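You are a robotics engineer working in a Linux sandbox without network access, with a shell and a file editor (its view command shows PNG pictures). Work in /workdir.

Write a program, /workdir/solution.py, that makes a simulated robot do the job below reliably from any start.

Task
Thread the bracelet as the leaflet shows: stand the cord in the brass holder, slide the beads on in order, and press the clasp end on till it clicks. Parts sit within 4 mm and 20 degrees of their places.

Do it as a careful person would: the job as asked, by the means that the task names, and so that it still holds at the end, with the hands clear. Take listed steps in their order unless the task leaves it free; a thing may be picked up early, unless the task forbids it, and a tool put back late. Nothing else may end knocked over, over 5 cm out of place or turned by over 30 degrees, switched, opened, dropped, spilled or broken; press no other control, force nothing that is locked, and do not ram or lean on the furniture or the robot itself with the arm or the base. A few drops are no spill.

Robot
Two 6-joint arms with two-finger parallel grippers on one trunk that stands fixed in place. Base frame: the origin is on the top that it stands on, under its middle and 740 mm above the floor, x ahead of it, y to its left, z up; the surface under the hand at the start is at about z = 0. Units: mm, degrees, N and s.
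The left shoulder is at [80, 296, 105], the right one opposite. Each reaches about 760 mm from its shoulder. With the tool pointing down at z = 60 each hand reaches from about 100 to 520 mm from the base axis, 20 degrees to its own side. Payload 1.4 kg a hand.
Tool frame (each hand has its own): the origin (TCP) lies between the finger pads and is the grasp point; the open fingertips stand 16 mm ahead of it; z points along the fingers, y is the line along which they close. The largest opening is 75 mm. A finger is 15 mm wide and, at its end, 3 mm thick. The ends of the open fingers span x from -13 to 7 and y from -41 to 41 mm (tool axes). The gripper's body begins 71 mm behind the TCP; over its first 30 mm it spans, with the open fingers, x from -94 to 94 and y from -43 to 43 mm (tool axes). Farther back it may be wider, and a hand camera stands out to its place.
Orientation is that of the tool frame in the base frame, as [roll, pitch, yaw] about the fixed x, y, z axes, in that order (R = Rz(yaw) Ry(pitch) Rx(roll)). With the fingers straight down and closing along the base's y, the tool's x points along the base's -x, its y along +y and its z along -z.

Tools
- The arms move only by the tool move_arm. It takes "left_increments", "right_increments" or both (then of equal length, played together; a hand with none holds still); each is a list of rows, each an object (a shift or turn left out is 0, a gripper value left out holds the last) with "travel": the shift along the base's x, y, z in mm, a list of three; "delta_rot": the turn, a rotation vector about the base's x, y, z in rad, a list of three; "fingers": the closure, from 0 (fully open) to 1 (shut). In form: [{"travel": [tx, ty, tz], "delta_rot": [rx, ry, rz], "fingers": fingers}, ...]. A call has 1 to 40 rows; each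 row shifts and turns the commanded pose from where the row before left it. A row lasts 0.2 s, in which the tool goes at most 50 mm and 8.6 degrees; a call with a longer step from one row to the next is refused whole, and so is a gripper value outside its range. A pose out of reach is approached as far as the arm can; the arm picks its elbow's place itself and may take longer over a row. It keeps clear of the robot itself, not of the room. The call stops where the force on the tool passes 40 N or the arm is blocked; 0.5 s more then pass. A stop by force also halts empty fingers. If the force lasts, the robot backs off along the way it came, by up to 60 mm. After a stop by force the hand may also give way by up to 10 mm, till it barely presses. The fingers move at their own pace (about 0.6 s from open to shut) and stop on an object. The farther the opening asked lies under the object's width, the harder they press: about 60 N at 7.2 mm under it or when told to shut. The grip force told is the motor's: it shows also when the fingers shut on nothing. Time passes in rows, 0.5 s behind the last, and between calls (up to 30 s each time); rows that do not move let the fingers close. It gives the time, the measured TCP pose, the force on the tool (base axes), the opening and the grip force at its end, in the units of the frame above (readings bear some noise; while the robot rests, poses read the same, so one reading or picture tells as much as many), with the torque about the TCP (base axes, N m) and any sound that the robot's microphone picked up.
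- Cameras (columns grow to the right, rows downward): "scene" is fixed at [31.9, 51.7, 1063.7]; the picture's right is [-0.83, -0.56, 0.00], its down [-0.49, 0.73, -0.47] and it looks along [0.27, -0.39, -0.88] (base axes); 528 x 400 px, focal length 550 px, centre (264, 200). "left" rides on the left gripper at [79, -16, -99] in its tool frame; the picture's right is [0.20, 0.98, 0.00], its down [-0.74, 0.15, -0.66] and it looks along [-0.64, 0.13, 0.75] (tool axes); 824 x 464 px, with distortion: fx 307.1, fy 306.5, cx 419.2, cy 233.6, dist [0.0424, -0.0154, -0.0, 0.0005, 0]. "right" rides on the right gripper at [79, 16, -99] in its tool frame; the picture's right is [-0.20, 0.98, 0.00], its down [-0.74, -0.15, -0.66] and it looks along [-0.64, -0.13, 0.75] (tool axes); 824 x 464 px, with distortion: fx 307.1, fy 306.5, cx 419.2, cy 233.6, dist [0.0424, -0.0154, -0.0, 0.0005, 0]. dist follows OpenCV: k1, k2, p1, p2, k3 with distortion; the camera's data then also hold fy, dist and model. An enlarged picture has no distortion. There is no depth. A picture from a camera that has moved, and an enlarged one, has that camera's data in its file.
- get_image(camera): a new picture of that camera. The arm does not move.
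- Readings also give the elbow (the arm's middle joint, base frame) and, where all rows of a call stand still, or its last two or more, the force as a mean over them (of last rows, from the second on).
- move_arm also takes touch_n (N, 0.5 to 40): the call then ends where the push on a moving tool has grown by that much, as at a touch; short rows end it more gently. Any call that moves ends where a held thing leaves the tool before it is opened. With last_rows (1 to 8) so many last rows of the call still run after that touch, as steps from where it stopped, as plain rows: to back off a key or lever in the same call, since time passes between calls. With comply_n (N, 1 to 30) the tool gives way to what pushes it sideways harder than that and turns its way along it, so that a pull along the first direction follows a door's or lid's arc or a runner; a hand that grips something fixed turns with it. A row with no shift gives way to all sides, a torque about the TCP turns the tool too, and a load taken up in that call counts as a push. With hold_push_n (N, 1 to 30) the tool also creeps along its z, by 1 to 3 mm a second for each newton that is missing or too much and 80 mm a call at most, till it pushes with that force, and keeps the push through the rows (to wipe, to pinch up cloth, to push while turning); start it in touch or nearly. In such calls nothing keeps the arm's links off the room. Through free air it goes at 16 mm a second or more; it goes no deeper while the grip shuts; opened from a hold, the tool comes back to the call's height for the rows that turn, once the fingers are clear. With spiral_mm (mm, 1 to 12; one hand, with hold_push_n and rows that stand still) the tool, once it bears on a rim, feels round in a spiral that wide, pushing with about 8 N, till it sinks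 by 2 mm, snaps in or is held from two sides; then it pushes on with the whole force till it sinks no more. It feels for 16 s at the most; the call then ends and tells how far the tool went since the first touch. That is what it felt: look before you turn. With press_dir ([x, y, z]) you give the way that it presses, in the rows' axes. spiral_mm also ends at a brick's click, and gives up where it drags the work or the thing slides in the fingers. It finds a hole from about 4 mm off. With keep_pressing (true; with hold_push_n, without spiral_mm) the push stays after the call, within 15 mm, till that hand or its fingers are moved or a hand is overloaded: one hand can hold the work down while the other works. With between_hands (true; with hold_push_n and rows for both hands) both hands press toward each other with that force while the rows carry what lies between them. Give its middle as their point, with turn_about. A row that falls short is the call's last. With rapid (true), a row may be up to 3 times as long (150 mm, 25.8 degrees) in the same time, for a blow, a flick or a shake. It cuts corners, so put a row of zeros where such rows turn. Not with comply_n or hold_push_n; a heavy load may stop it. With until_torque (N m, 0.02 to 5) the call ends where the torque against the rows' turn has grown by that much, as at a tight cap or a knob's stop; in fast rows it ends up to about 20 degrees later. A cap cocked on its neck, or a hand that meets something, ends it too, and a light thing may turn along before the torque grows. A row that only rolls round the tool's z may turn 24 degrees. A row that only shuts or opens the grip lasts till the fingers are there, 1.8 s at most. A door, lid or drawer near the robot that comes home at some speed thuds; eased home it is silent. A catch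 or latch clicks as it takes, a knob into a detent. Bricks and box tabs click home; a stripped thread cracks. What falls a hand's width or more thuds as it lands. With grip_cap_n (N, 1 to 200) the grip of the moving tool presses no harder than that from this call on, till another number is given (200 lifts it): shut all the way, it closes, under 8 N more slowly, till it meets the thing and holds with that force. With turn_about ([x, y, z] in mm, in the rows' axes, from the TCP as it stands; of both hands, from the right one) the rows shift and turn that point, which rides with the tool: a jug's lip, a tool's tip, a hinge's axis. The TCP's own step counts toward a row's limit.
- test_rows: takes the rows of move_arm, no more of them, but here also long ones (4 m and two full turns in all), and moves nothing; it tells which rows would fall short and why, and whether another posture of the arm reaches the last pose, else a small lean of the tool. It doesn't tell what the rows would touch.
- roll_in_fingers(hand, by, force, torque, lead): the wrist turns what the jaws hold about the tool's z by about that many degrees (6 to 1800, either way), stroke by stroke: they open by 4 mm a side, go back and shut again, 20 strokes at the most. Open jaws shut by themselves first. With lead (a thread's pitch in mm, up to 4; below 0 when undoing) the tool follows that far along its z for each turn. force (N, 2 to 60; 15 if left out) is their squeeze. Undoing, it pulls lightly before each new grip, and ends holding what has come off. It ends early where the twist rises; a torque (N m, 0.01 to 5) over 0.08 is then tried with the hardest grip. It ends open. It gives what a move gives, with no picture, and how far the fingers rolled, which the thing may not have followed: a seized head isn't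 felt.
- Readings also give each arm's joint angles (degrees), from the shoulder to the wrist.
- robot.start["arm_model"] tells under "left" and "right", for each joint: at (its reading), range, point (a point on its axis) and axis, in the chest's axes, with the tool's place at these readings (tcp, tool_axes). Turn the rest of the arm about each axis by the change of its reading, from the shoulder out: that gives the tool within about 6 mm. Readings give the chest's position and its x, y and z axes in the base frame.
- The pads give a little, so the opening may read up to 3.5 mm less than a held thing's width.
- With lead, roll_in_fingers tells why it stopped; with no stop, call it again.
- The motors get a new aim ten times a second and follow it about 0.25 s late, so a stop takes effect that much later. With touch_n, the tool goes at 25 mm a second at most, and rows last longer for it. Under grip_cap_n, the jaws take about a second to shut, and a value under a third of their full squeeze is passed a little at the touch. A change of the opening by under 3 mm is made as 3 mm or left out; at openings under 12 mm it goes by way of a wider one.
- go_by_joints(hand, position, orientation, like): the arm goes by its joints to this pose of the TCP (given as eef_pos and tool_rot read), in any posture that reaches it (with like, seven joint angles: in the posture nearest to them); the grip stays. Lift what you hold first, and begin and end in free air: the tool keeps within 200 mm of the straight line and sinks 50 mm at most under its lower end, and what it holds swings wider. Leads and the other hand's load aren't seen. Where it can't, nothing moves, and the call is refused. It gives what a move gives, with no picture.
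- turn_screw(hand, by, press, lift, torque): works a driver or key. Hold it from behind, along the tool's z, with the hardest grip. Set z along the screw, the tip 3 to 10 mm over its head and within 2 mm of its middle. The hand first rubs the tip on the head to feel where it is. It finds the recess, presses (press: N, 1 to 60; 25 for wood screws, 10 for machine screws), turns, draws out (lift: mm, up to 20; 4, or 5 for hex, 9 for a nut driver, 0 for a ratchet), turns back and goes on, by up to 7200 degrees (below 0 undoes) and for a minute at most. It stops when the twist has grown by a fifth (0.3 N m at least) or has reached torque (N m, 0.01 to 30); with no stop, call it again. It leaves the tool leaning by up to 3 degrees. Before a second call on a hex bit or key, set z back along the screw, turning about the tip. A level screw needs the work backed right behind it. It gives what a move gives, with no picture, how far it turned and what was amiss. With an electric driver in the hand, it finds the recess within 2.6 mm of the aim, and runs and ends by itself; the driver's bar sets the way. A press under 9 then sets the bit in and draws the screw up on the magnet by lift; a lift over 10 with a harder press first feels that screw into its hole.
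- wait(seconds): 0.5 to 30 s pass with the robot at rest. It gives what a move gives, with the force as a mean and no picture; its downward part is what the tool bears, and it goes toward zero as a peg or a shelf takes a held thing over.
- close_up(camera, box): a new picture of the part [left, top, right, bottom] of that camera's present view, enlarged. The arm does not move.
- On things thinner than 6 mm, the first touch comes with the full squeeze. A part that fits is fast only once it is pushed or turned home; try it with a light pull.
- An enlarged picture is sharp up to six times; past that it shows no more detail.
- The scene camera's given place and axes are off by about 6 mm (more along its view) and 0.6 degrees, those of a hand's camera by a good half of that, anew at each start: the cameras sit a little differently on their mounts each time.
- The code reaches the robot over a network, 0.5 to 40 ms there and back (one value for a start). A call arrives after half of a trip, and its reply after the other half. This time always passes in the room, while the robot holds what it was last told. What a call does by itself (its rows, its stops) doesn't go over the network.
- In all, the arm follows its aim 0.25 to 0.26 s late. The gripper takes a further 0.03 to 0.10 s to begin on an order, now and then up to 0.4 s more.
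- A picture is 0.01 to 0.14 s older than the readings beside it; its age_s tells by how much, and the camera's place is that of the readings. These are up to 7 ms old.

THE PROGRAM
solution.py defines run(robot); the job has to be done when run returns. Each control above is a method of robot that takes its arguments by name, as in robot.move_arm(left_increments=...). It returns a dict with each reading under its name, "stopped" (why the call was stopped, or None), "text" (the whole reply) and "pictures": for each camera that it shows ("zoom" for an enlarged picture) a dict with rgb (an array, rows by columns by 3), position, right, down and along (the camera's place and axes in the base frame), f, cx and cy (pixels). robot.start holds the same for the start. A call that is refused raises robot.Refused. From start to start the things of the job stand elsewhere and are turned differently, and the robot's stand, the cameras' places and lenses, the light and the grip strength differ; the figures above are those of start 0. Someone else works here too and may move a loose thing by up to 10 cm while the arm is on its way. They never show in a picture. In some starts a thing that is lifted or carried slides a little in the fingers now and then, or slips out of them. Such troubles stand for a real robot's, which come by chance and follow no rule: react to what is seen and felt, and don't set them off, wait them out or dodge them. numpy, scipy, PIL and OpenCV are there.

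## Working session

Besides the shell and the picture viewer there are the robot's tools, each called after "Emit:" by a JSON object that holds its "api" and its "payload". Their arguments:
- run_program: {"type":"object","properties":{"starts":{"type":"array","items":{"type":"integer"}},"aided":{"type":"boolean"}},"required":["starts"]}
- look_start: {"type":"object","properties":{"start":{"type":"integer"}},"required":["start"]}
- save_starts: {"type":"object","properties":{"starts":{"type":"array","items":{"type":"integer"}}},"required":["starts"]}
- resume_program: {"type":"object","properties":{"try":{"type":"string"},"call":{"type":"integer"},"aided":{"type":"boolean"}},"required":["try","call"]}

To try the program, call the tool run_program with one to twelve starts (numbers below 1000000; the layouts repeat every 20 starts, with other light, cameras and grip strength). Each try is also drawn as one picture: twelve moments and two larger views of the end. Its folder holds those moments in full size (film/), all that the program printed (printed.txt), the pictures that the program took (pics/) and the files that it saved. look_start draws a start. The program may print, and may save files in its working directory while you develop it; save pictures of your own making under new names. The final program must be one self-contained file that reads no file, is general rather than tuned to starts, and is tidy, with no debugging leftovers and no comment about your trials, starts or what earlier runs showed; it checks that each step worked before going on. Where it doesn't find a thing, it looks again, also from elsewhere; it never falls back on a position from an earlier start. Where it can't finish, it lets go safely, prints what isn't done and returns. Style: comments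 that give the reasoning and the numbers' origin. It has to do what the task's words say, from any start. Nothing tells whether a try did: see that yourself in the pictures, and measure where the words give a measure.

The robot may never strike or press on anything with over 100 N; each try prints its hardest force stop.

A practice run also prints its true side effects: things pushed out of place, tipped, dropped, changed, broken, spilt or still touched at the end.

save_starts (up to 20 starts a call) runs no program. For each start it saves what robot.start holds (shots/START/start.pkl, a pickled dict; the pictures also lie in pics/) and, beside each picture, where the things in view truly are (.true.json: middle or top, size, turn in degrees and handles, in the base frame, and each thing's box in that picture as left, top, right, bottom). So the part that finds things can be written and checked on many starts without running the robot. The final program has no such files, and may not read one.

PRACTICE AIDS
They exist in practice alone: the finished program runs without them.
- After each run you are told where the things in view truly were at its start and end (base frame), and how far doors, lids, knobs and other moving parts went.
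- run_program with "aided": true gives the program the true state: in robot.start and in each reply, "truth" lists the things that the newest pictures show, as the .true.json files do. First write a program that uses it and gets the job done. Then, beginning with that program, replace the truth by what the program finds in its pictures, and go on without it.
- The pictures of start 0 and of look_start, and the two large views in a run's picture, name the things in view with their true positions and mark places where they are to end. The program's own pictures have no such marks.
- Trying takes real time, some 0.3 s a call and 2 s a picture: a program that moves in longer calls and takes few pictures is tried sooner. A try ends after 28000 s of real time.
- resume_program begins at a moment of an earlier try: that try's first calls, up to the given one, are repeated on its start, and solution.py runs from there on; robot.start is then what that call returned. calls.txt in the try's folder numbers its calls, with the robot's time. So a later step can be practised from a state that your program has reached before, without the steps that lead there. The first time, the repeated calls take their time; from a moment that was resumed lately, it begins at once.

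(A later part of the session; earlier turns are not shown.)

View /workdir/my/a.png

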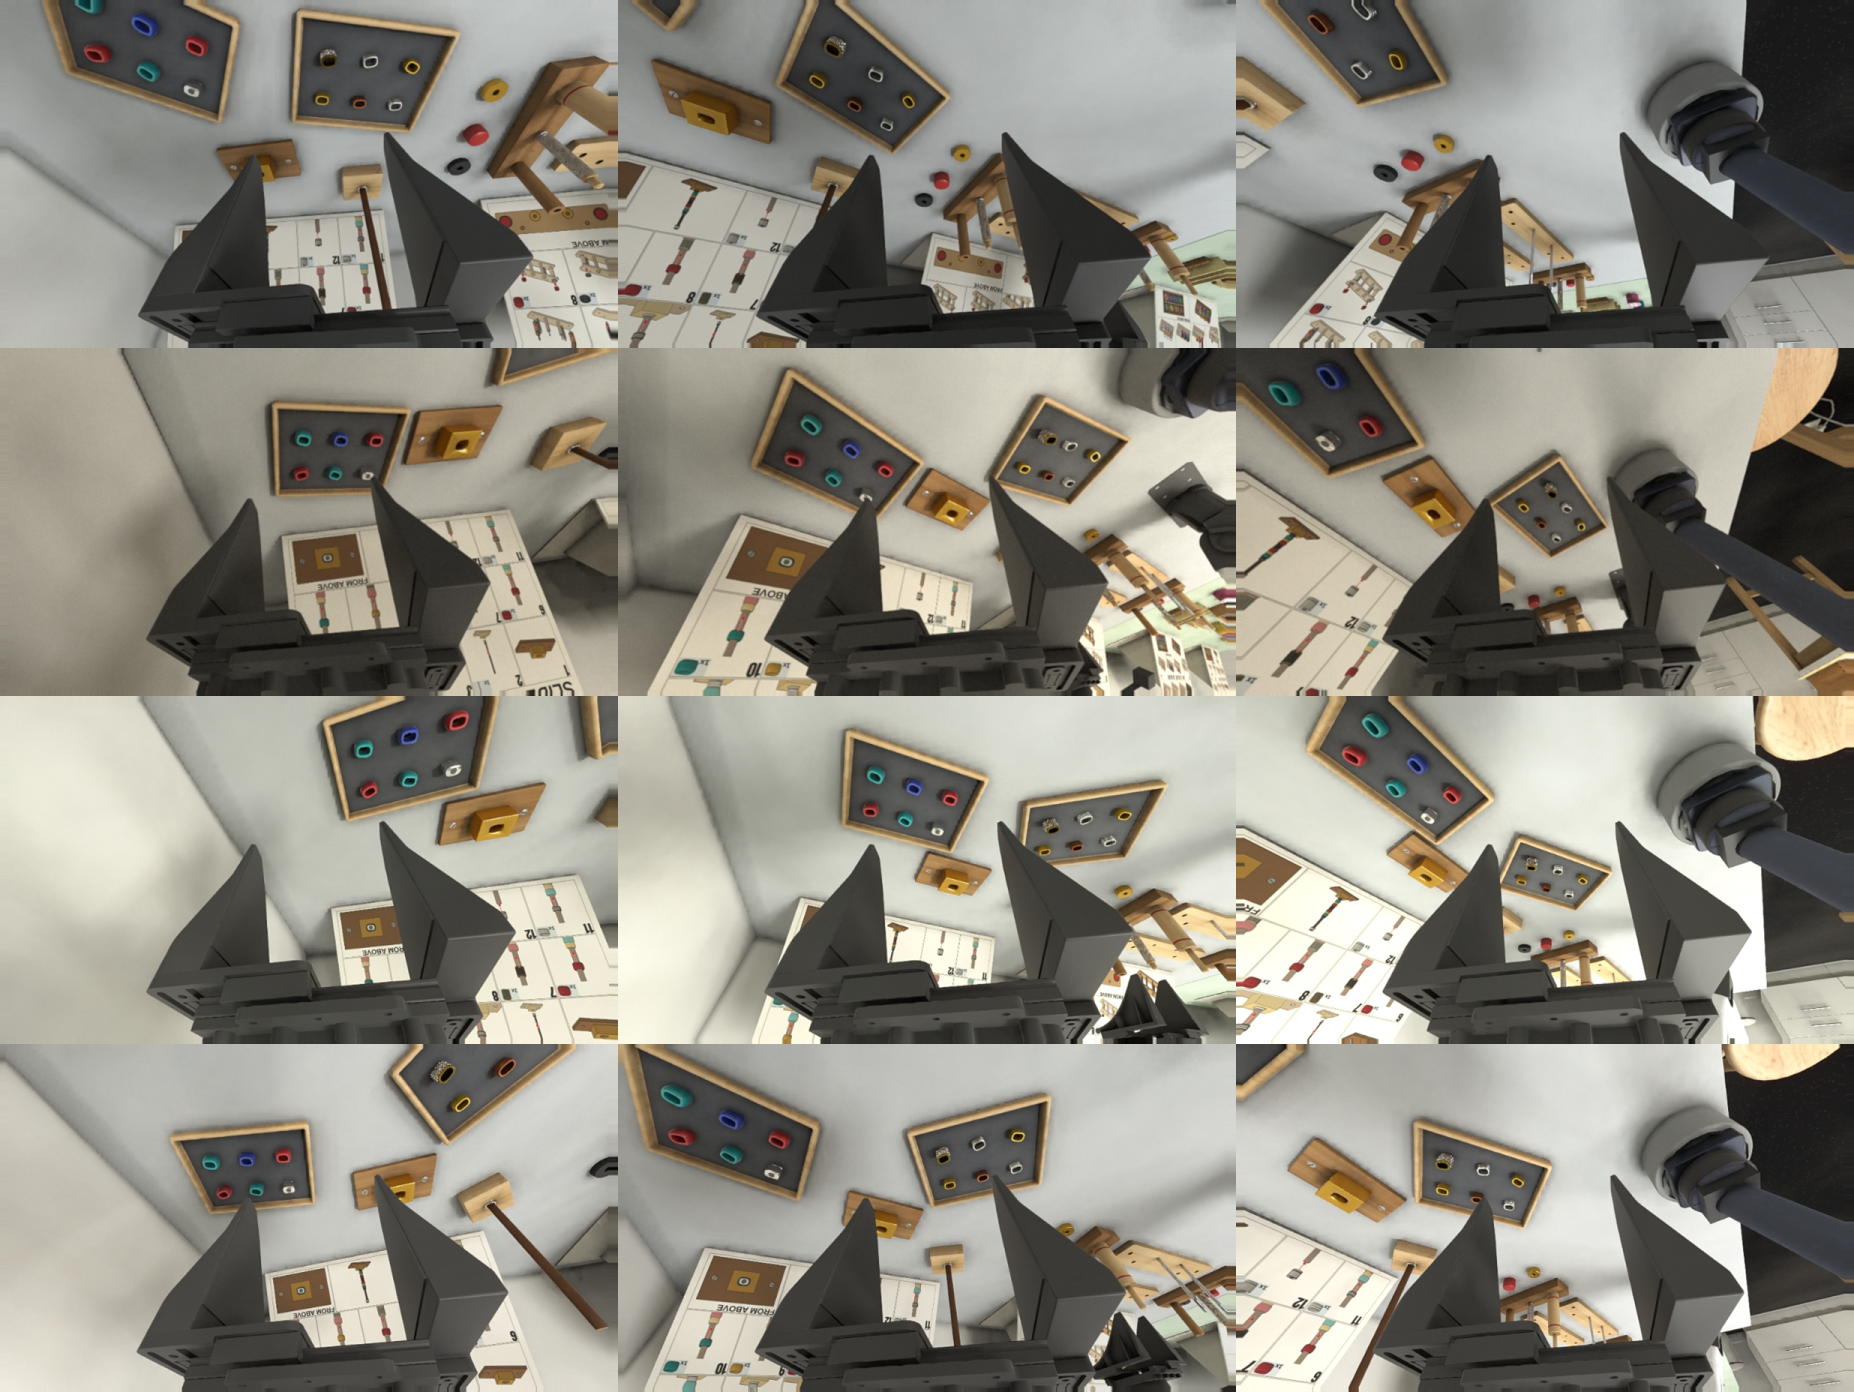

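```bash
cd /workdir; ls -la; wc -l *.py
```

```text
total 156
drwxr-xr-x  7 agent agent  4096 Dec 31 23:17 .
drwxr-xr-x 22 root  root   4096 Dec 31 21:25 ..
-rw-r--r--  1 agent agent  1060 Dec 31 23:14 exp.py
-rw-r--r--  1 agent agent  2230 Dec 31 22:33 kin.py
-rw-r--r--  1 agent agent  1326 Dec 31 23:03 kin0.py
-rw-r--r--  1 agent agent  1222 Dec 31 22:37 lay.py
-rw-r--r--  1 agent agent   469 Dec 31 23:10 ld.py
-rw-r--r--  1 agent agent  2598 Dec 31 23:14 lib0.py
-rw-r--r--  1 agent agent  4430 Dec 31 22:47 lib1.py
-rw-r--r--  1 agent agent   930 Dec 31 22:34 mont.py
drwxr-xr-x  2 agent agent  4096 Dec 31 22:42 my
-rw-r--r--  1 agent agent  9061 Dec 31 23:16 p1.py
-rw-r--r--  1 agent agent   985 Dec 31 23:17 p1b.py
drwxr-xr-x  2 agent agent  4096 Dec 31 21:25 pics
drwxr-xr-x 31 agent agent  4096 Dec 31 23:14 runs
-rw-r--r--  1 agent agent   763 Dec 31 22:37 scan.py
drwxr-xr-x 22 agent agent  4096 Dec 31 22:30 shots
-rw-r--r--  1 agent agent   732 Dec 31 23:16 shp.py
-rw-r--r--  1 agent agent 16615 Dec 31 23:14 solution.py
drwxr-xr-x  3 agent agent  4096 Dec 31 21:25 start0
-rw-r--r--  1 agent agent   932 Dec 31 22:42 t1.py
-rw-r--r--  1 agent agent  1998 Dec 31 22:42 t2.py
-rw-r--r--  1 agent agent   823 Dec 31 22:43 t3.py
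-rw-r--r--  1 agent agent  1567 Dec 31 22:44 t4.py
-rw-r--r--  1 agent agent   883 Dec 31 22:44 t5.py
-rw-r--r--  1 agent agent   654 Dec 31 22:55 t6.py
-rw-r--r--  1 agent agent   427 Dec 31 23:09 t7.py
-rw-r--r--  1 agent agent  2555 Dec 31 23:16 t8.py
-rw-r--r--  1 agent agent  2840 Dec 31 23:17 t9.py
-rw-r--r--  1 agent agent  7201 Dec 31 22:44 vis0.py
   18 exp.py
   45 kin.py
   27 kin0.py
   24 lay.py
   13 ld.py
   44 lib0.py
   78 lib1.py
   16 mont.py
  198 p1.py
   20 p1b.py
   18 scan.py
   16 shp.py
  292 solution.py
   19 t1.py
   40 t2.py
   17 t3.py
   29 t4.py
   19 t5.py
   15 t6.py
    7 t7.py
   39 t8.py
   46 t9.py
  125 vis0.py
 1165 total
```

```bash
cd /workdir; cat p1.py; cat p1b.py
```

```text
import cv2
import numpy as np
from scipy.spatial.transform import Rotation

X, Y, Z = np.eye(3)


def turn(w):
    """The matrix of a rotation vector (rad)."""
    return cv2.Rodrigues(np.asarray(w, float))[0]


def turn_z(degrees):
    return turn(Z * np.radians(degrees))


def rotvec(R):
    return Rotation.from_matrix(R).as_rotvec()


def unit(v):
    return v / (np.linalg.norm(v, axis=-1, keepdims=True) + 1e-12)


def bearing(v):
    return np.degrees(np.arctan2(v[1], v[0]))


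class Pose:
    """A rigid placement; a @ b composes two, a(points) moves points."""

    def __init__(self, p=(0, 0, 0), R=np.eye(3)):
        self.p, self.R = np.array(p, float), np.array(R, float)

    def __call__(self, points):
        return np.asarray(points, float) @ self.R.T + self.p

    def __matmul__(self, other):
        return Pose(self(other.p), self.R @ other.R)

    def inv(self):
        return Pose(-self.p @ self.R, self.R.T)

    def moved(self, shift=0, spin=(0, 0, 0)):
        return Pose(self.p + shift, turn(spin) @ self.R)


def oval(a, b, z, power=3.0, count=72):
    """A superellipse with half axes a and b at height z."""
    t = (np.arange(count) + 0.5) * 2 * np.pi / count
    c, s = np.cos(t), np.sin(t)
    r = (abs(c) ** power + abs(s) ** power) ** (-1 / power)
    return np.stack([a * r * c, b * r * s, np.full(count, z)], 1)


def around(loop, step):
    """Evenly spaced points on a closed polygon, with its direction at each."""
    edge = np.roll(loop, -1, 0) - loop
    ends = np.cumsum(np.linalg.norm(edge, axis=1))
    at = np.arange(step / 2, ends[-1], step)
    i = np.searchsorted(ends, at)
    along = unit(edge[i])
    return loop[i] + edge[i] - along * (ends[i] - at)[:, None], along


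class Solid:
    """A convex body, known by its silhouette and by the rims drawn on its two end faces."""

    def __init__(self, skin, top=(), bottom=(), step=0.5):
        self.skin, self.step = np.vstack(skin), step
        self.rims = [(rim, 1) for rim in top] + [(rim, -1) for rim in bottom]

    def silhouette(self, eye):
        ahead = unit(self.skin.mean(0) - eye)
        side = unit(np.cross(ahead, np.eye(3)[np.argmin(abs(ahead))]))
        rays = (self.skin - eye) @ np.array([side, np.cross(ahead, side), ahead]).T
        flat = (1000 * rays[:, :2] / rays[:, 2:]).astype('f4')
        return self.skin[cv2.convexHull(flat, returnPoints=False)[:, 0]]

    def outline(self, eye):
        """Points and directions of the edges seen from eye (all in the body's frame)."""
        loops = [self.silhouette(eye)]
        loops += [rim for rim, side in self.rims if unit(eye - rim[0])[2] * side > 0.15]
        parts = [around(loop, self.step) for loop in loops]
        return np.vstack([p for p, _ in parts]), np.vstack([d for _, d in parts])


class View:
    """A picture, freed of distortion, and the pose of the camera that took it."""

    def __init__(self, picture):
        self.rgb, self.f = picture['rgb'], picture['f']
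        self.centre = np.array([picture['cx'], picture['cy']])
        self.size = np.array(self.rgb.shape[1::-1])
        if picture.get('dist') is not None:
            cx, cy = self.centre - 0.5
            lens = np.array([[self.f, 0, cx], [0, picture['fy'], cy], [0, 0, 1]])
            ideal = np.array([[self.f, 0, cx], [0, self.f, cy], [0, 0, 1]])
            maps = cv2.initUndistortRectifyMap(lens, np.array(picture['dist']), None, ideal,
                                               tuple(self.size), cv2.CV_32FC1)
            self.rgb = cv2.remap(self.rgb, *maps, cv2.INTER_CUBIC, borderMode=cv2.BORDER_REPLICATE)
        self.smooth = cv2.GaussianBlur(self.rgb.astype('f4'), (0, 0), 0.8)
        axes = np.array([picture['right'], picture['down'], picture['along']]).T
        self.pose = Pose(picture['position'], Rotation.from_matrix(axes).as_matrix())

    def project(self, points):
        d = self.pose.inv()(points)
        return self.centre + self.f * d[..., :2] / np.maximum(d[..., 2:], 1)

    def shows(self, uv, margin=4):
        return ((uv > margin) & (uv < self.size - margin)).all(-1)

    def scale(self, point):
        """Pixels per millimetre at that point."""
        return self.f / max(self.pose.inv()(point)[2], 1)

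    def sample(self, uv, image=None):
        uv = (uv - 0.5).astype('f4')
        return cv2.remap(self.smooth if image is None else image, uv[..., 0], uv[..., 1],
                         cv2.INTER_LINEAR, borderMode=cv2.BORDER_REPLICATE)

    def outline(self, shape, pose, keep=None):
        """The shape's edges in this picture: points in space, pixels and pixel normals."""
        points, along = shape.outline(pose.inv()(self.pose.p))
        points, along = pose(points), along @ pose.R.T
        uv = self.project(points)
        tangent = unit(self.project(points + 0.05 * along) - uv)
        ok = self.shows(uv) & (True if keep is None else keep(points))
        return points[ok], uv[ok], tangent[ok, ::-1] * [-1, 1]

    def edges(self, uv, normal, reach):
        """Along each normal: how far off the likeliest edge lies (pixels), and how clear it is."""
        t = np.arange(-np.ceil(reach) - 1.5, np.ceil(reach) + 1.6, 0.5)
        line = uv[:, None] + t[:, None] * normal[:, None]
        tangent = normal[:, None, ::-1] * [-1, 1]
        profile = sum(self.sample(line + k * tangent) for k in (-2, 0, 2)) / 3
        slope = np.linalg.norm(profile[:, 2:] - profile[:, :-2], axis=2)
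        before, mid, after, t = slope[:, :-2], slope[:, 1:-1], slope[:, 2:], t[2:-2]
        # Clear edges count alike, however bright: a glint must not outbid the true rim.
        clear = mid / (mid + 8) * (mid >= after) * (mid > before) * (mid > 2)
        pick = np.arange(len(uv)), (clear * np.exp(-0.5 * (t / reach) ** 2)).argmax(1)
        a, b, c = before[pick], mid[pick], after[pick]
        return t[pick[1]] + 0.25 * (a - c) / np.minimum(a - 2 * b + c, -1e-6), clear[pick]

    def fit(self, shape, pose, shift, spin, reaches=(8, 5, 3, 2, 2), keep=None, prior=None):
        """Draws the pose onto the edges; returns it and the share of the outline found.

        shift (mm) and spin (degrees) tell how far, along and about the base axes, the truth
        may lie from the prior pose."""
        prior = prior or pose
        trust = np.diag(1 / np.r_[np.ones(3) * shift, np.radians(np.ones(3) * spin)] ** 2)
        share = 0
        for reach in reaches:
            points, uv, normal = self.outline(shape, pose, keep)
            if len(uv) < 12:
                return pose, 0
            miss, clear = self.edges(uv, normal, reach)
            d = self.pose.inv()(points)
            slant = -(normal * d[:, :2]).sum(1) / d[:, 2]
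            pull = (np.c_[normal, slant] * self.f / d[:, 2:]) @ self.pose.R.T
            J = np.c_[pull, np.cross(points - pose.p, pull)]
            drift = np.r_[pose.p - prior.p, rotvec(pose.R @ prior.R.T)]
            noise, step = max(0.6, reach / 4), np.zeros(6)
            for _ in range(6):
                # Neighbouring edge points err alike, so a whole outline counts as 40 readings.
                weight = 40 / len(uv) * clear / (noise ** 2 + (miss - J @ step) ** 2)
                step = np.linalg.solve(J.T * weight @ J + trust, J.T * weight @ miss - trust @ drift)
            pose = pose.moved(step[:3], step[3:])
            share = np.mean((abs(miss - J @ step) < 1) * np.minimum(2 * clear, 1))
        return pose, share

    def search(self, shape, poses, reach, grain, keep=None):
        """Slides each pose up to reach (mm) across the picture; returns (score, pose), best first.

        Only the direction of edges is compared, in cells of grain mm, so that colour, light and
        reflections matter little."""
        k = min(1, 1 / (grain * self.scale(poses[0].p)))
        small = cv2.resize(self.smooth, None, fx=k, fy=k, interpolation=cv2.INTER_AREA)
        gx, gy = (cv2.Sobel(small, -1, *d, scale=1 / 8) for d in ((1, 0), (0, 1)))
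        field = np.dstack([(gx * gx - gy * gy).sum(2), 2 * (gx * gy).sum(2)])
        field /= (gx * gx + gy * gy).sum(2)[..., None] + 30
        r = int(reach * self.scale(poses[0].p) * k) + 1
        field = cv2.copyMakeBorder(field, *[2 * r] * 4, cv2.BORDER_CONSTANT)
        found = []
        for pose in poses:
            _, uv, normal = self.outline(shape, pose, keep)
            if len(uv) < 12:
                continue
            cells = (uv * k).astype(int) + 2 * r
            low, high = cells.min(0), cells.max(0) + 1
            stamp = np.zeros((*(high - low)[::-1], 2), 'f4')
            np.add.at(stamp, tuple((cells - low).T[::-1]),
                      np.c_[normal[:, 0] ** 2 - normal[:, 1] ** 2, 2 * normal.prod(1)] / len(uv))
            window = field[low[1] - r:high[1] + r, low[0] - r:high[0] + r]
            _, score, _, at = cv2.minMaxLoc(cv2.matchTemplate(window, stamp, cv2.TM_CCORR))
            shift = self.pose.R[:, :2] @ (np.array(at) - r) / (k * self.scale(pose.p))
            found.append((score, pose.moved(shift)))
        return sorted(found, key=lambda f: -f[0])


def barrel(a, b, height, taper, power, crease=True, cap=None):
    """A bead about its middle: its wall draws in by taper toward both ends."""
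    skin = [oval(a - taper * abs(z) ** power, b - taper * abs(z) ** power, z * height / 2)
            for z in np.sin(np.linspace(-np.pi / 2, np.pi / 2, 15))]
    bottom, top = [[oval(*HOLE, z)] + [oval(a - taper, b - taper, z)] * crease
                   for z in (-height / 2, height / 2)]
    solid = Solid(skin, [oval(cap, cap, height / 2, 2)] if cap else top, bottom)
    solid.half = np.array([a, b, height / 2])
    return solid


HOLE = 5.9, 3.97
CERAMIC = barrel(8.95, 7.12, 12.92, 1.19, 4.1)
CAST = barrel(8.02, 6.1, 10.9, 0.8, 2.2)
SHAPES = {'teal': CERAMIC, 'red': CERAMIC, 'blue': CERAMIC, 'gold': CAST, 'copper': CAST,
          'spacer': barrel(7.47, 5.55, 8.93, 0.4, 8.7, crease=False),
          'crystal': barrel(7.6, 5.67, 19.9, 0.38, 29),
          'clasp': barrel(7.47, 5.52, 16.0, 0.53, 30, crease=False, cap=3.27)}
```

```bash
cd /workdir; for f in lib0.py kin0.py lib1.py exp.py ld.py shp.py mont.py lay.py; do echo "#### $f"; cat $f; done
```

```text
#### lib0.py
import numpy as np, pickle
from scipy.spatial.transform import Rotation as Rot
np.set_printoptions(precision=2,suppress=True,linewidth=200)
def toolR(head,tilt):
    return Rot.from_euler('z',head,degrees=True).as_matrix()@Rot.from_euler('y',-tilt,degrees=True).as_matrix()@np.diag([-1.,1,-1])
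LOG=[]; VERB=True
def rv(R): return Rot.from_matrix(R).as_rotvec()
class Arm:
    def __init__(s,robot,side):
        s.robot=robot; s.side=side; s.take(robot.start); s.cp=s.p.copy(); s.cR=s.R.copy()
    def take(s,r):
        s.r=r; s.p=np.array(r[s.side+'_eef_pos']); s.R=Rot.from_euler('xyz',r[s.side+'_tool_rot'],degrees=True).as_matrix()
        s.F=np.array(r[s.side+'_contact_force']); s.w=r[s.side+'_width']; s.q=np.array(r[s.side+'_joint angles'])[[0,1,3,4,5,6]]
    def rows(s,rows,**k):
        r=s.robot.move_arm(**{s.side+'_increments':rows},**k); s.take(r)
        for x in rows:
            s.cp=s.cp+np.array(x.get('travel',[0,0,0])); s.cR=Rot.from_rotvec(x.get('delta_rot',[0,0,0])).as_matrix()@s.cR
        if r['stopped']: s.cp=s.p.copy()
        extra={k:str(v)[:90] for k,v in r.items() if not (k.startswith('left_') or k.startswith('right_') or k.startswith('chest') or k in('text','truth','pictures','t') or 'allow a turn' in k or k.startswith('stopped in')) and v is not None}
        if VERB: print(s.side[0],'t',r['t'],'cmd',s.cp,'err',s.p-s.cp,np.degrees(rv(s.R@s.cR.T)),'F',s.F,'w',s.w,'q',s.q,extra)
        LOG.append(('move',s.side,s.cp.copy(),s.cR.copy(),{k:v for k,v in r.items() if k!='pictures'}))
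        return r
    def to(s,p,R=None,f=None,step=25,hold=0,**k):
        R=s.cR if R is None else R
        d=np.array(p,float)-s.cp; w=rv(R@s.cR.T)
        n=int(max(1,np.ceil(np.linalg.norm(d)/step),np.ceil(np.degrees(np.linalg.norm(w))/7)))
        rows=[{'travel':(d/n).tolist(),'delta_rot':(w/n).tolist()} for _ in range(n)]+[{} for _ in range(hold)]
        if f is not None:
            for x in rows: x['fingers']=f
        return s.rows(rows,**k)
def snap(robot,cam,box=None,tag=''):
    r=robot.get_image(camera=cam) if box is None else robot.close_up(camera=cam,box=[int(b) for b in box])
    p=r['pictures'][cam if box is None else 'zoom']
    LOG.append(('pic',cam,tag,p,r.get('truth')))
    return p
def save(robot):
    pickle.dump((robot.start,LOG),open('log.pkl','wb'))
def proj(p,X):
    d=np.array(X,float)-p['position']; z=d@p['along']
    return np.array([p['cx']+p['f']*(d@p['right'])/z,p['cy']+p['f']*(d@p['down'])/z]).T
def zbox(u,v,k=6,W=824,H=464):
    w,h=W/k/2,H/k/2
    u=min(max(u,w),W-w); v=min(max(v,h),H-h)
    return [u-w,v-h,u+w,v+h]
#### kin0.py
class Kin:
    def __init__(s, start, side):
        m=start['arm_model'][side]; idx=[0,1,3,4,5,6]
        s.at=np.array(m['at'])[idx]; s.rng=np.array(m['range'])[idx]
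        s.pt=np.array(m['point'])[idx]+np.array([0,0,105.]); s.ax=np.array(m['axis'])[idx]
        s.ax/=np.linalg.norm(s.ax,axis=1)[:,None]
        s.tcp=np.array(m['tcp'])+np.array([0,0,105.]); s.R=Rot.from_matrix(np.array(m['tool_axes']).T).as_matrix()
    def fk(s,q,full=False):
        R=np.eye(3); t=np.zeros(3); P=[];A=[]
        for i in range(6):
            P.append(R@s.pt[i]+t); A.append(R@s.ax[i])
            Ri=Rot.from_rotvec(s.ax[i]*np.radians(q[i]-s.at[i])).as_matrix()
            t=t+R@(s.pt[i]-Ri@s.pt[i]); R=R@Ri
        p=R@s.tcp+t
        if full: return p,R@s.R,np.array(P),np.array(A)
        return p,R@s.R
    def ik(s,p,R,q0=None,n=60):
        q=np.array(s.at if q0 is None else q0,float)
        for _ in range(n):
            pp,RR,P,A=s.fk(q,True)
            e=np.r_[p-pp,200*Rot.from_matrix(R@RR.T).as_rotvec()]
            if np.abs(e).max()<0.01: break
            J=np.vstack([np.cross(A,pp-P).T,200*A.T])
            dq=np.degrees(np.linalg.solve(J.T@J+25*np.eye(6),J.T@e))
            q+=dq*min(1,20/np.abs(dq).max())
        return q,np.abs(e).max()
    def margin(s,q): return np.minimum(q-s.rng[:,0],s.rng[:,1]-q)
#### lib1.py
HS=dict(px=35,py=55,pz=8,pr=1.7,bx=17,by=20,bz=30,br=.5)
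def hpts(eye,s):
    return cat(box_pts(eye,s['px'],s['py'],0,s['pz'],s['pr']),box_pts(eye,s['bx'],s['by'],s['pz']-s['br'],s['bz'],s['br'],crease=True))
def mount(robot,A):
    p=snap(robot,'right',zbox(415,195,3.2),tag='tips'); v=View(p); o=(v.o-A.p)@A.R; rays=[]
    for sg in(-1,1):
        tip=np.array([7,sg*39,16.]); d=tip-o; d[1]=0; d/=np.linalg.norm(d); up=np.array([d[2],0,-d[0]])
        g=np.arange(-10,10,.05); U,Y=np.meshgrid(-g,g,indexing='ij')
        P=tip+U[...,None]*up+Y[...,None]*[0,1,0]
        im=sample(v.im,v.proj(P@A.R.T+A.p)).mean(2)
        th=(np.percentile(im,5)+np.percentile(im,70))/2
        n,lab,stt,_=cv2.connectedComponentsWithStats((im<th).astype('u1')); k=1+stt[1:,4].argmax()
        top=stt[k,1]; cols=np.nonzero(lab[top+20]==k)[0]
        rays.append(P[top,int(cols.mean())]-o)
    a,b=[r/np.hypot(r[0],r[2]) for r in rays]; rho=78.4/(b[1]-a[1])
    e=np.array([7,0,16.])-rho*(a+b)/2-o
    print('mount',o,e); return e
class Eye:
    def __init__(s,robot,A): s.robot=robot; s.A=A; s.e=np.zeros(3); s.Q=np.eye(3); s.t=np.zeros(3)
    def view(s,at=None,k=1,tag=''):
        A=s.A
        if at is None: p=snap(s.robot,'right',tag=tag)
        else:
            d=(np.array(at,float)-s.tp())@(s.Q@A.R)-[80,16,-99]-s.e
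            C=np.array([[-.2,.98,0],[-.74,-.15,-.66],[-.64,-.13,.75]]); d=C@d
            p=snap(s.robot,'right',zbox(419+307*d[0]/d[2],233+307*d[1]/d[2],k),tag=tag)
        v=View(p); v.o0=v.o+A.R@s.e; v.R0=v.R; v.o=s.tp()+s.Q@(v.o0-A.p); v.R=s.Q@v.R
        LOG.append(('pose',v.o.copy(),v.R.copy(),s.tp(),s.Q@A.R))
        return v
    def tp(s): return s.A.p+s.t
    def fix(s,v,o,R):
        s.Q=R@v.R0.T; s.t=o-s.Q@(v.o0-s.A.p)-s.A.p; print('  fix',s.t,np.degrees(rv(s.Q)))
    def tray(s,t):
        v=s.view(tag='wide'); o,R,n,m,_=fit_tray_cam(v,t['centre'],t['yaw']); print('  tray',n,m); s.fix(v,o,R)
    def holder(s,c,k=2):
        v=s.view([c[0],c[1],15],k,tag='holder'); it=dict(v=v,o=v.o-[c[0],c[1],0],R=v.R,pts=hpts); joint([it],HS,[],[20,12,8,5,3,2],prior=.05)
        s.fix(v,it['o']+[c[0],c[1],0],it['R'])
    def go(s,p,R=None,n=0,**k):
        A=s.A; p=np.array(p,float)-s.t
        A.to(p,None if R is None else s.Q.T@R,**k)
        for i in range(n):
            if np.abs(p-A.p).max()<.4: break
            A.to(A.cp+(p-A.p)*.9,hold=1)
def truth(r,name,near=None):
    ts=[t for t in r['truth'] if name in t['name']]
    if near is not None: ts.sort(key=lambda t:np.linalg.norm(np.array(t['centre'])-near))
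    return ts[0] if ts else None
def brief(r,name,near=None):
    t=truth(r,name,near); return t and (t['centre'],t['yaw'],t['tilt'],t['foot_top_z'])
def fw(w): return 1-w/75
CAST={'centre':[239,-80],'yaw':-83}; CER={'centre':[245,-299],'yaw':-86}; HC=np.array([380.,-198.])

def block(E,c,yaw,k=3):
    v=E.view([c[0],c[1],15],k,tag='block'); Rb=rotz(yaw); c=np.array([c[0],c[1],0.])
    it=dict(v=v,o=(v.o-c)@Rb,R=Rb.T@v.R,pts=lambda e,s:box_pts(e,30,30,0,22,1.5),im=wood(v),signed=True); joint([it],{},[],[40,25,12,6,3,2],prior=.05)
    E.fix(v,Rb@it['o']+c,Rb@it['R'])
def cord_step(robot,R,E):
    E.go([250,-430,230],toolR(-70,28),hold=2); E.e=mount(robot,R)
    E.go([260,-280,130],toolR(0,10),hold=2); E.tray(CER)
    E.go([240,-100,110],toolR(0,15),hold=2); E.tray(CAST)
    G=np.array([1,0,11.]); Rg=toolR(-1,15); c=np.array([366,-81,136.])
    E.go(c-Rg@G-[35,0,0],Rg,f=fw(40),hold=2); block(E,c,-91)
    E.go(c-Rg@G,Rg,n=1,hold=2); block(E,c,-91);  E.go(c-Rg@G,Rg,n=2)
    R.rows([{'fingers':1}]*2,grip_cap_n=25); r=R.rows([{}]*2); print(brief(r,'cord'),r['right_gripper_force'])
    block(E,c,-91); E.view([366,-81,22],6,tag='foot')
    ft=(np.array([366,-81,6.])-E.tp())@(E.Q@R.R); print('foot in tool',ft); Rin=rotz(1)@E.Q@R.R
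    E.view(c,6,tag='cordheld')
    E.go(E.tp()+[0,0,45],step=10); r=R.r; print(brief(r,'cord'))
    foot=np.array([HC[0],HC[1],36.])
    E.go(foot+[0,0,12]-Rin@ft,Rin,step=15,hold=2); E.holder(HC)
    E.go(foot-Rin@ft,Rin,n=1,hold=2); E.holder(HC,3)
    E.go(foot-[0,0,3]-E.Q@R.R@ft,n=3);  E.view(foot,6,tag='ins'); print(brief(R.r,'cord'))
    r=R.rows([{'travel':[0,0,-3]}]*9,touch_n=6); print(r['stopped'],brief(r,'cord'),E.tp()+E.Q@R.R@ft)
    E.view(foot,6,tag='ins')
    r=R.rows([{}]*2); 
    r=R.rows([{'fingers':fw(30)}]*3); E.view(foot,6,tag='ins'); print(brief(r,'cord'))
    R.cp=R.p.copy()
    R.rows([{'travel':[-20,0,10]}]*2); 
#### exp.py
def run(robot):
    global VERB; VERB=False
    R=Arm(robot,'right'); B=np.array([60,-300,0.]); T={}
    def note(r):
        for t in r or []: T[(t['name'],tuple(t['centre']))]=t
    note(robot.start['truth'])
    for az in (0,35,70):
        R.to(B+rotz(az)@[180,0,170],toolR(az,5),step=40,hold=2); snap(robot,'right',tag=('survey',az)); note(LOG[-1][4])
        if az in(0,35): snap(robot,'right',zbox(415,195,3.2),tag='tips')
    R.to(B+[200,0,170],toolR(0,28),step=40)
    for t in T.values():
        if any(k in t['name'] for k in('ceramic bead','gold barrel','ribbed','crystal','clasp')) and 'blue' not in t['name'] and 'tray' not in t['name']:
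            Rg=toolR(t['yaw']+90,28); p=np.array(t['centre'])-[0,0,3]-Rg@[7,0,16]
            r=robot.test_rows(right_increments=[{'travel':(p+[0,0,60]-R.cp).tolist(),'delta_rot':rv(Rg@R.cR.T).tolist()},{'travel':[0,0,-60]}])
            if 'every' not in r['text']: print('TEST',t['name'],t['centre'],t['yaw'])
    print({k:v for k,v in r.items()})
    LOG.append(('all',list(T.values())))
    save(robot)
#### ld.py
import pickle,glob,numpy as np
from vis0 import View
def load(run):
    st,L=pickle.load(open(glob.glob(f'runs/{run}*/log.pkl')[0],'rb')); out=[]
    for i,l in enumerate(L):
        if l[0]=='pic':
            pose=L[i+1] if i+1<len(L) and L[i+1][0]=='pose' else None
            out.append(dict(tag=l[2],pic=l[3],truth=l[4],pose=pose))
    return st,out
def view(d):
    v=View(d['pic'])
    if d['pose']: v.o,v.R=d['pose'][1].copy(),d['pose'][2].copy()
    return v
#### shp.py
from p1 import *
from ld import load
from mont import mont
from scipy.optimize import least_squares
np.set_printoptions(precision=2,suppress=True,linewidth=200)
def V(d):
    v=View(d['pic'])
    if d['pose']: v.pose=Pose(d['pose'][1],d['pose'][2])
    return v
def draw(v,shape,pose,keep=None,crop=None,k=1,im=None,col=(0,255,0)):
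    _,uv,n=v.outline(shape,pose,keep)
    im=cv2.resize(v.rgb[:,:,::-1],None,fx=k,fy=k,interpolation=cv2.INTER_CUBIC) if im is None else im
    for p in uv: cv2.circle(im,tuple(int(x) for x in (p*k-.5)*16),14,col,-1,cv2.LINE_AA,4)
    if crop:
        c=(v.project(pose.p)*k).astype(int); c=np.clip(c,crop,np.array(im.shape[1::-1])-crop); im=im[c[1]-crop:c[1]+crop,c[0]-crop:c[0]+crop]
    return im
#### mont.py
import sys,cv2,numpy as np,glob
def mont(ims,cols,out='my/a.png',scale=1,labels=None):
    ims=[cv2.resize(i,None,fx=scale,fy=scale,interpolation=cv2.INTER_AREA if scale<1 else cv2.INTER_CUBIC) if scale!=1 else i.copy() for i in ims]
    H=max(i.shape[0] for i in ims); W=max(i.shape[1] for i in ims)
    rows=(len(ims)+cols-1)//cols
    A=np.zeros((rows*H,cols*W,3),np.uint8)
    for k,i in enumerate(ims):
        if labels: cv2.putText(i,str(labels[k]),(4,16),0,0.5,(0,255,255),1)
        A[k//cols*H:k//cols*H+i.shape[0],k%cols*W:k%cols*W+i.shape[1]]=i
    cv2.imwrite(out,A)
if __name__=='__main__':
    run=sys.argv[1]; cols=int(sys.argv[2]); sc=float(sys.argv[3])
    fs=sorted(f for f in glob.glob(f'runs/{run}*/pics/*.png') if '/000_' not in f)
    if len(sys.argv)>4: fs=[fs[i] for i in eval(sys.argv[4])]
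    print(len(fs))
    mont([cv2.imread(f) for f in fs],cols,scale=sc,labels=[f.split('/')[-1][:-4] for f in fs])
#### lay.py
import json,glob,numpy as np,pickle,cv2
def things(s):
    T={}
    for f in glob.glob(f'shots/{s}/pics/*.true.json'):
        for t in json.load(open(f))['things']:
            T[(t['name'],tuple(t['centre']))]=t
    return list(T.values())
if __name__=='__main__':
    names={}
    for s in range(20):
        for t in things(s): names.setdefault(t['name'],set()).add(tuple(t['size']))
    print(names)
    for s in range(20):
        d=pickle.load(open(f'shots/{s}/start.pkl','rb')); p=d['pictures']['scene']
        xs=np.arange(700,50,-1.);ys=np.arange(250,-600,-1.)
        X,Y=np.meshgrid(xs,ys,indexing='ij')
        P=np.stack([X,Y,np.full_like(X,8)],-1)-p['position']
        z=P@p['along']; u=p['cx']+p['f']*(P@p['right'])/z; v=p['cy']+p['f']*(P@p['down'])/z
        o=cv2.remap(p['rgb'][:,:,::-1],(u-.5).astype('f4'),(v-.5).astype('f4'),cv2.INTER_CUBIC)
        for x in range(100,700,100): cv2.line(o,(0,700-x),(850,700-x),(255,255,0),1)
        for y in range(-500,300,100): cv2.line(o,(250-y,0),(250-y,650),(255,255,0) if y else (0,0,255),1)
        cv2.imwrite(f'my/o{s}.png',o)
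    from mont import mont
    mont([cv2.imread(f'my/o{s}.png')[100:600,50:] for s in range(20)],4,scale=0.55,labels=range(20))
```

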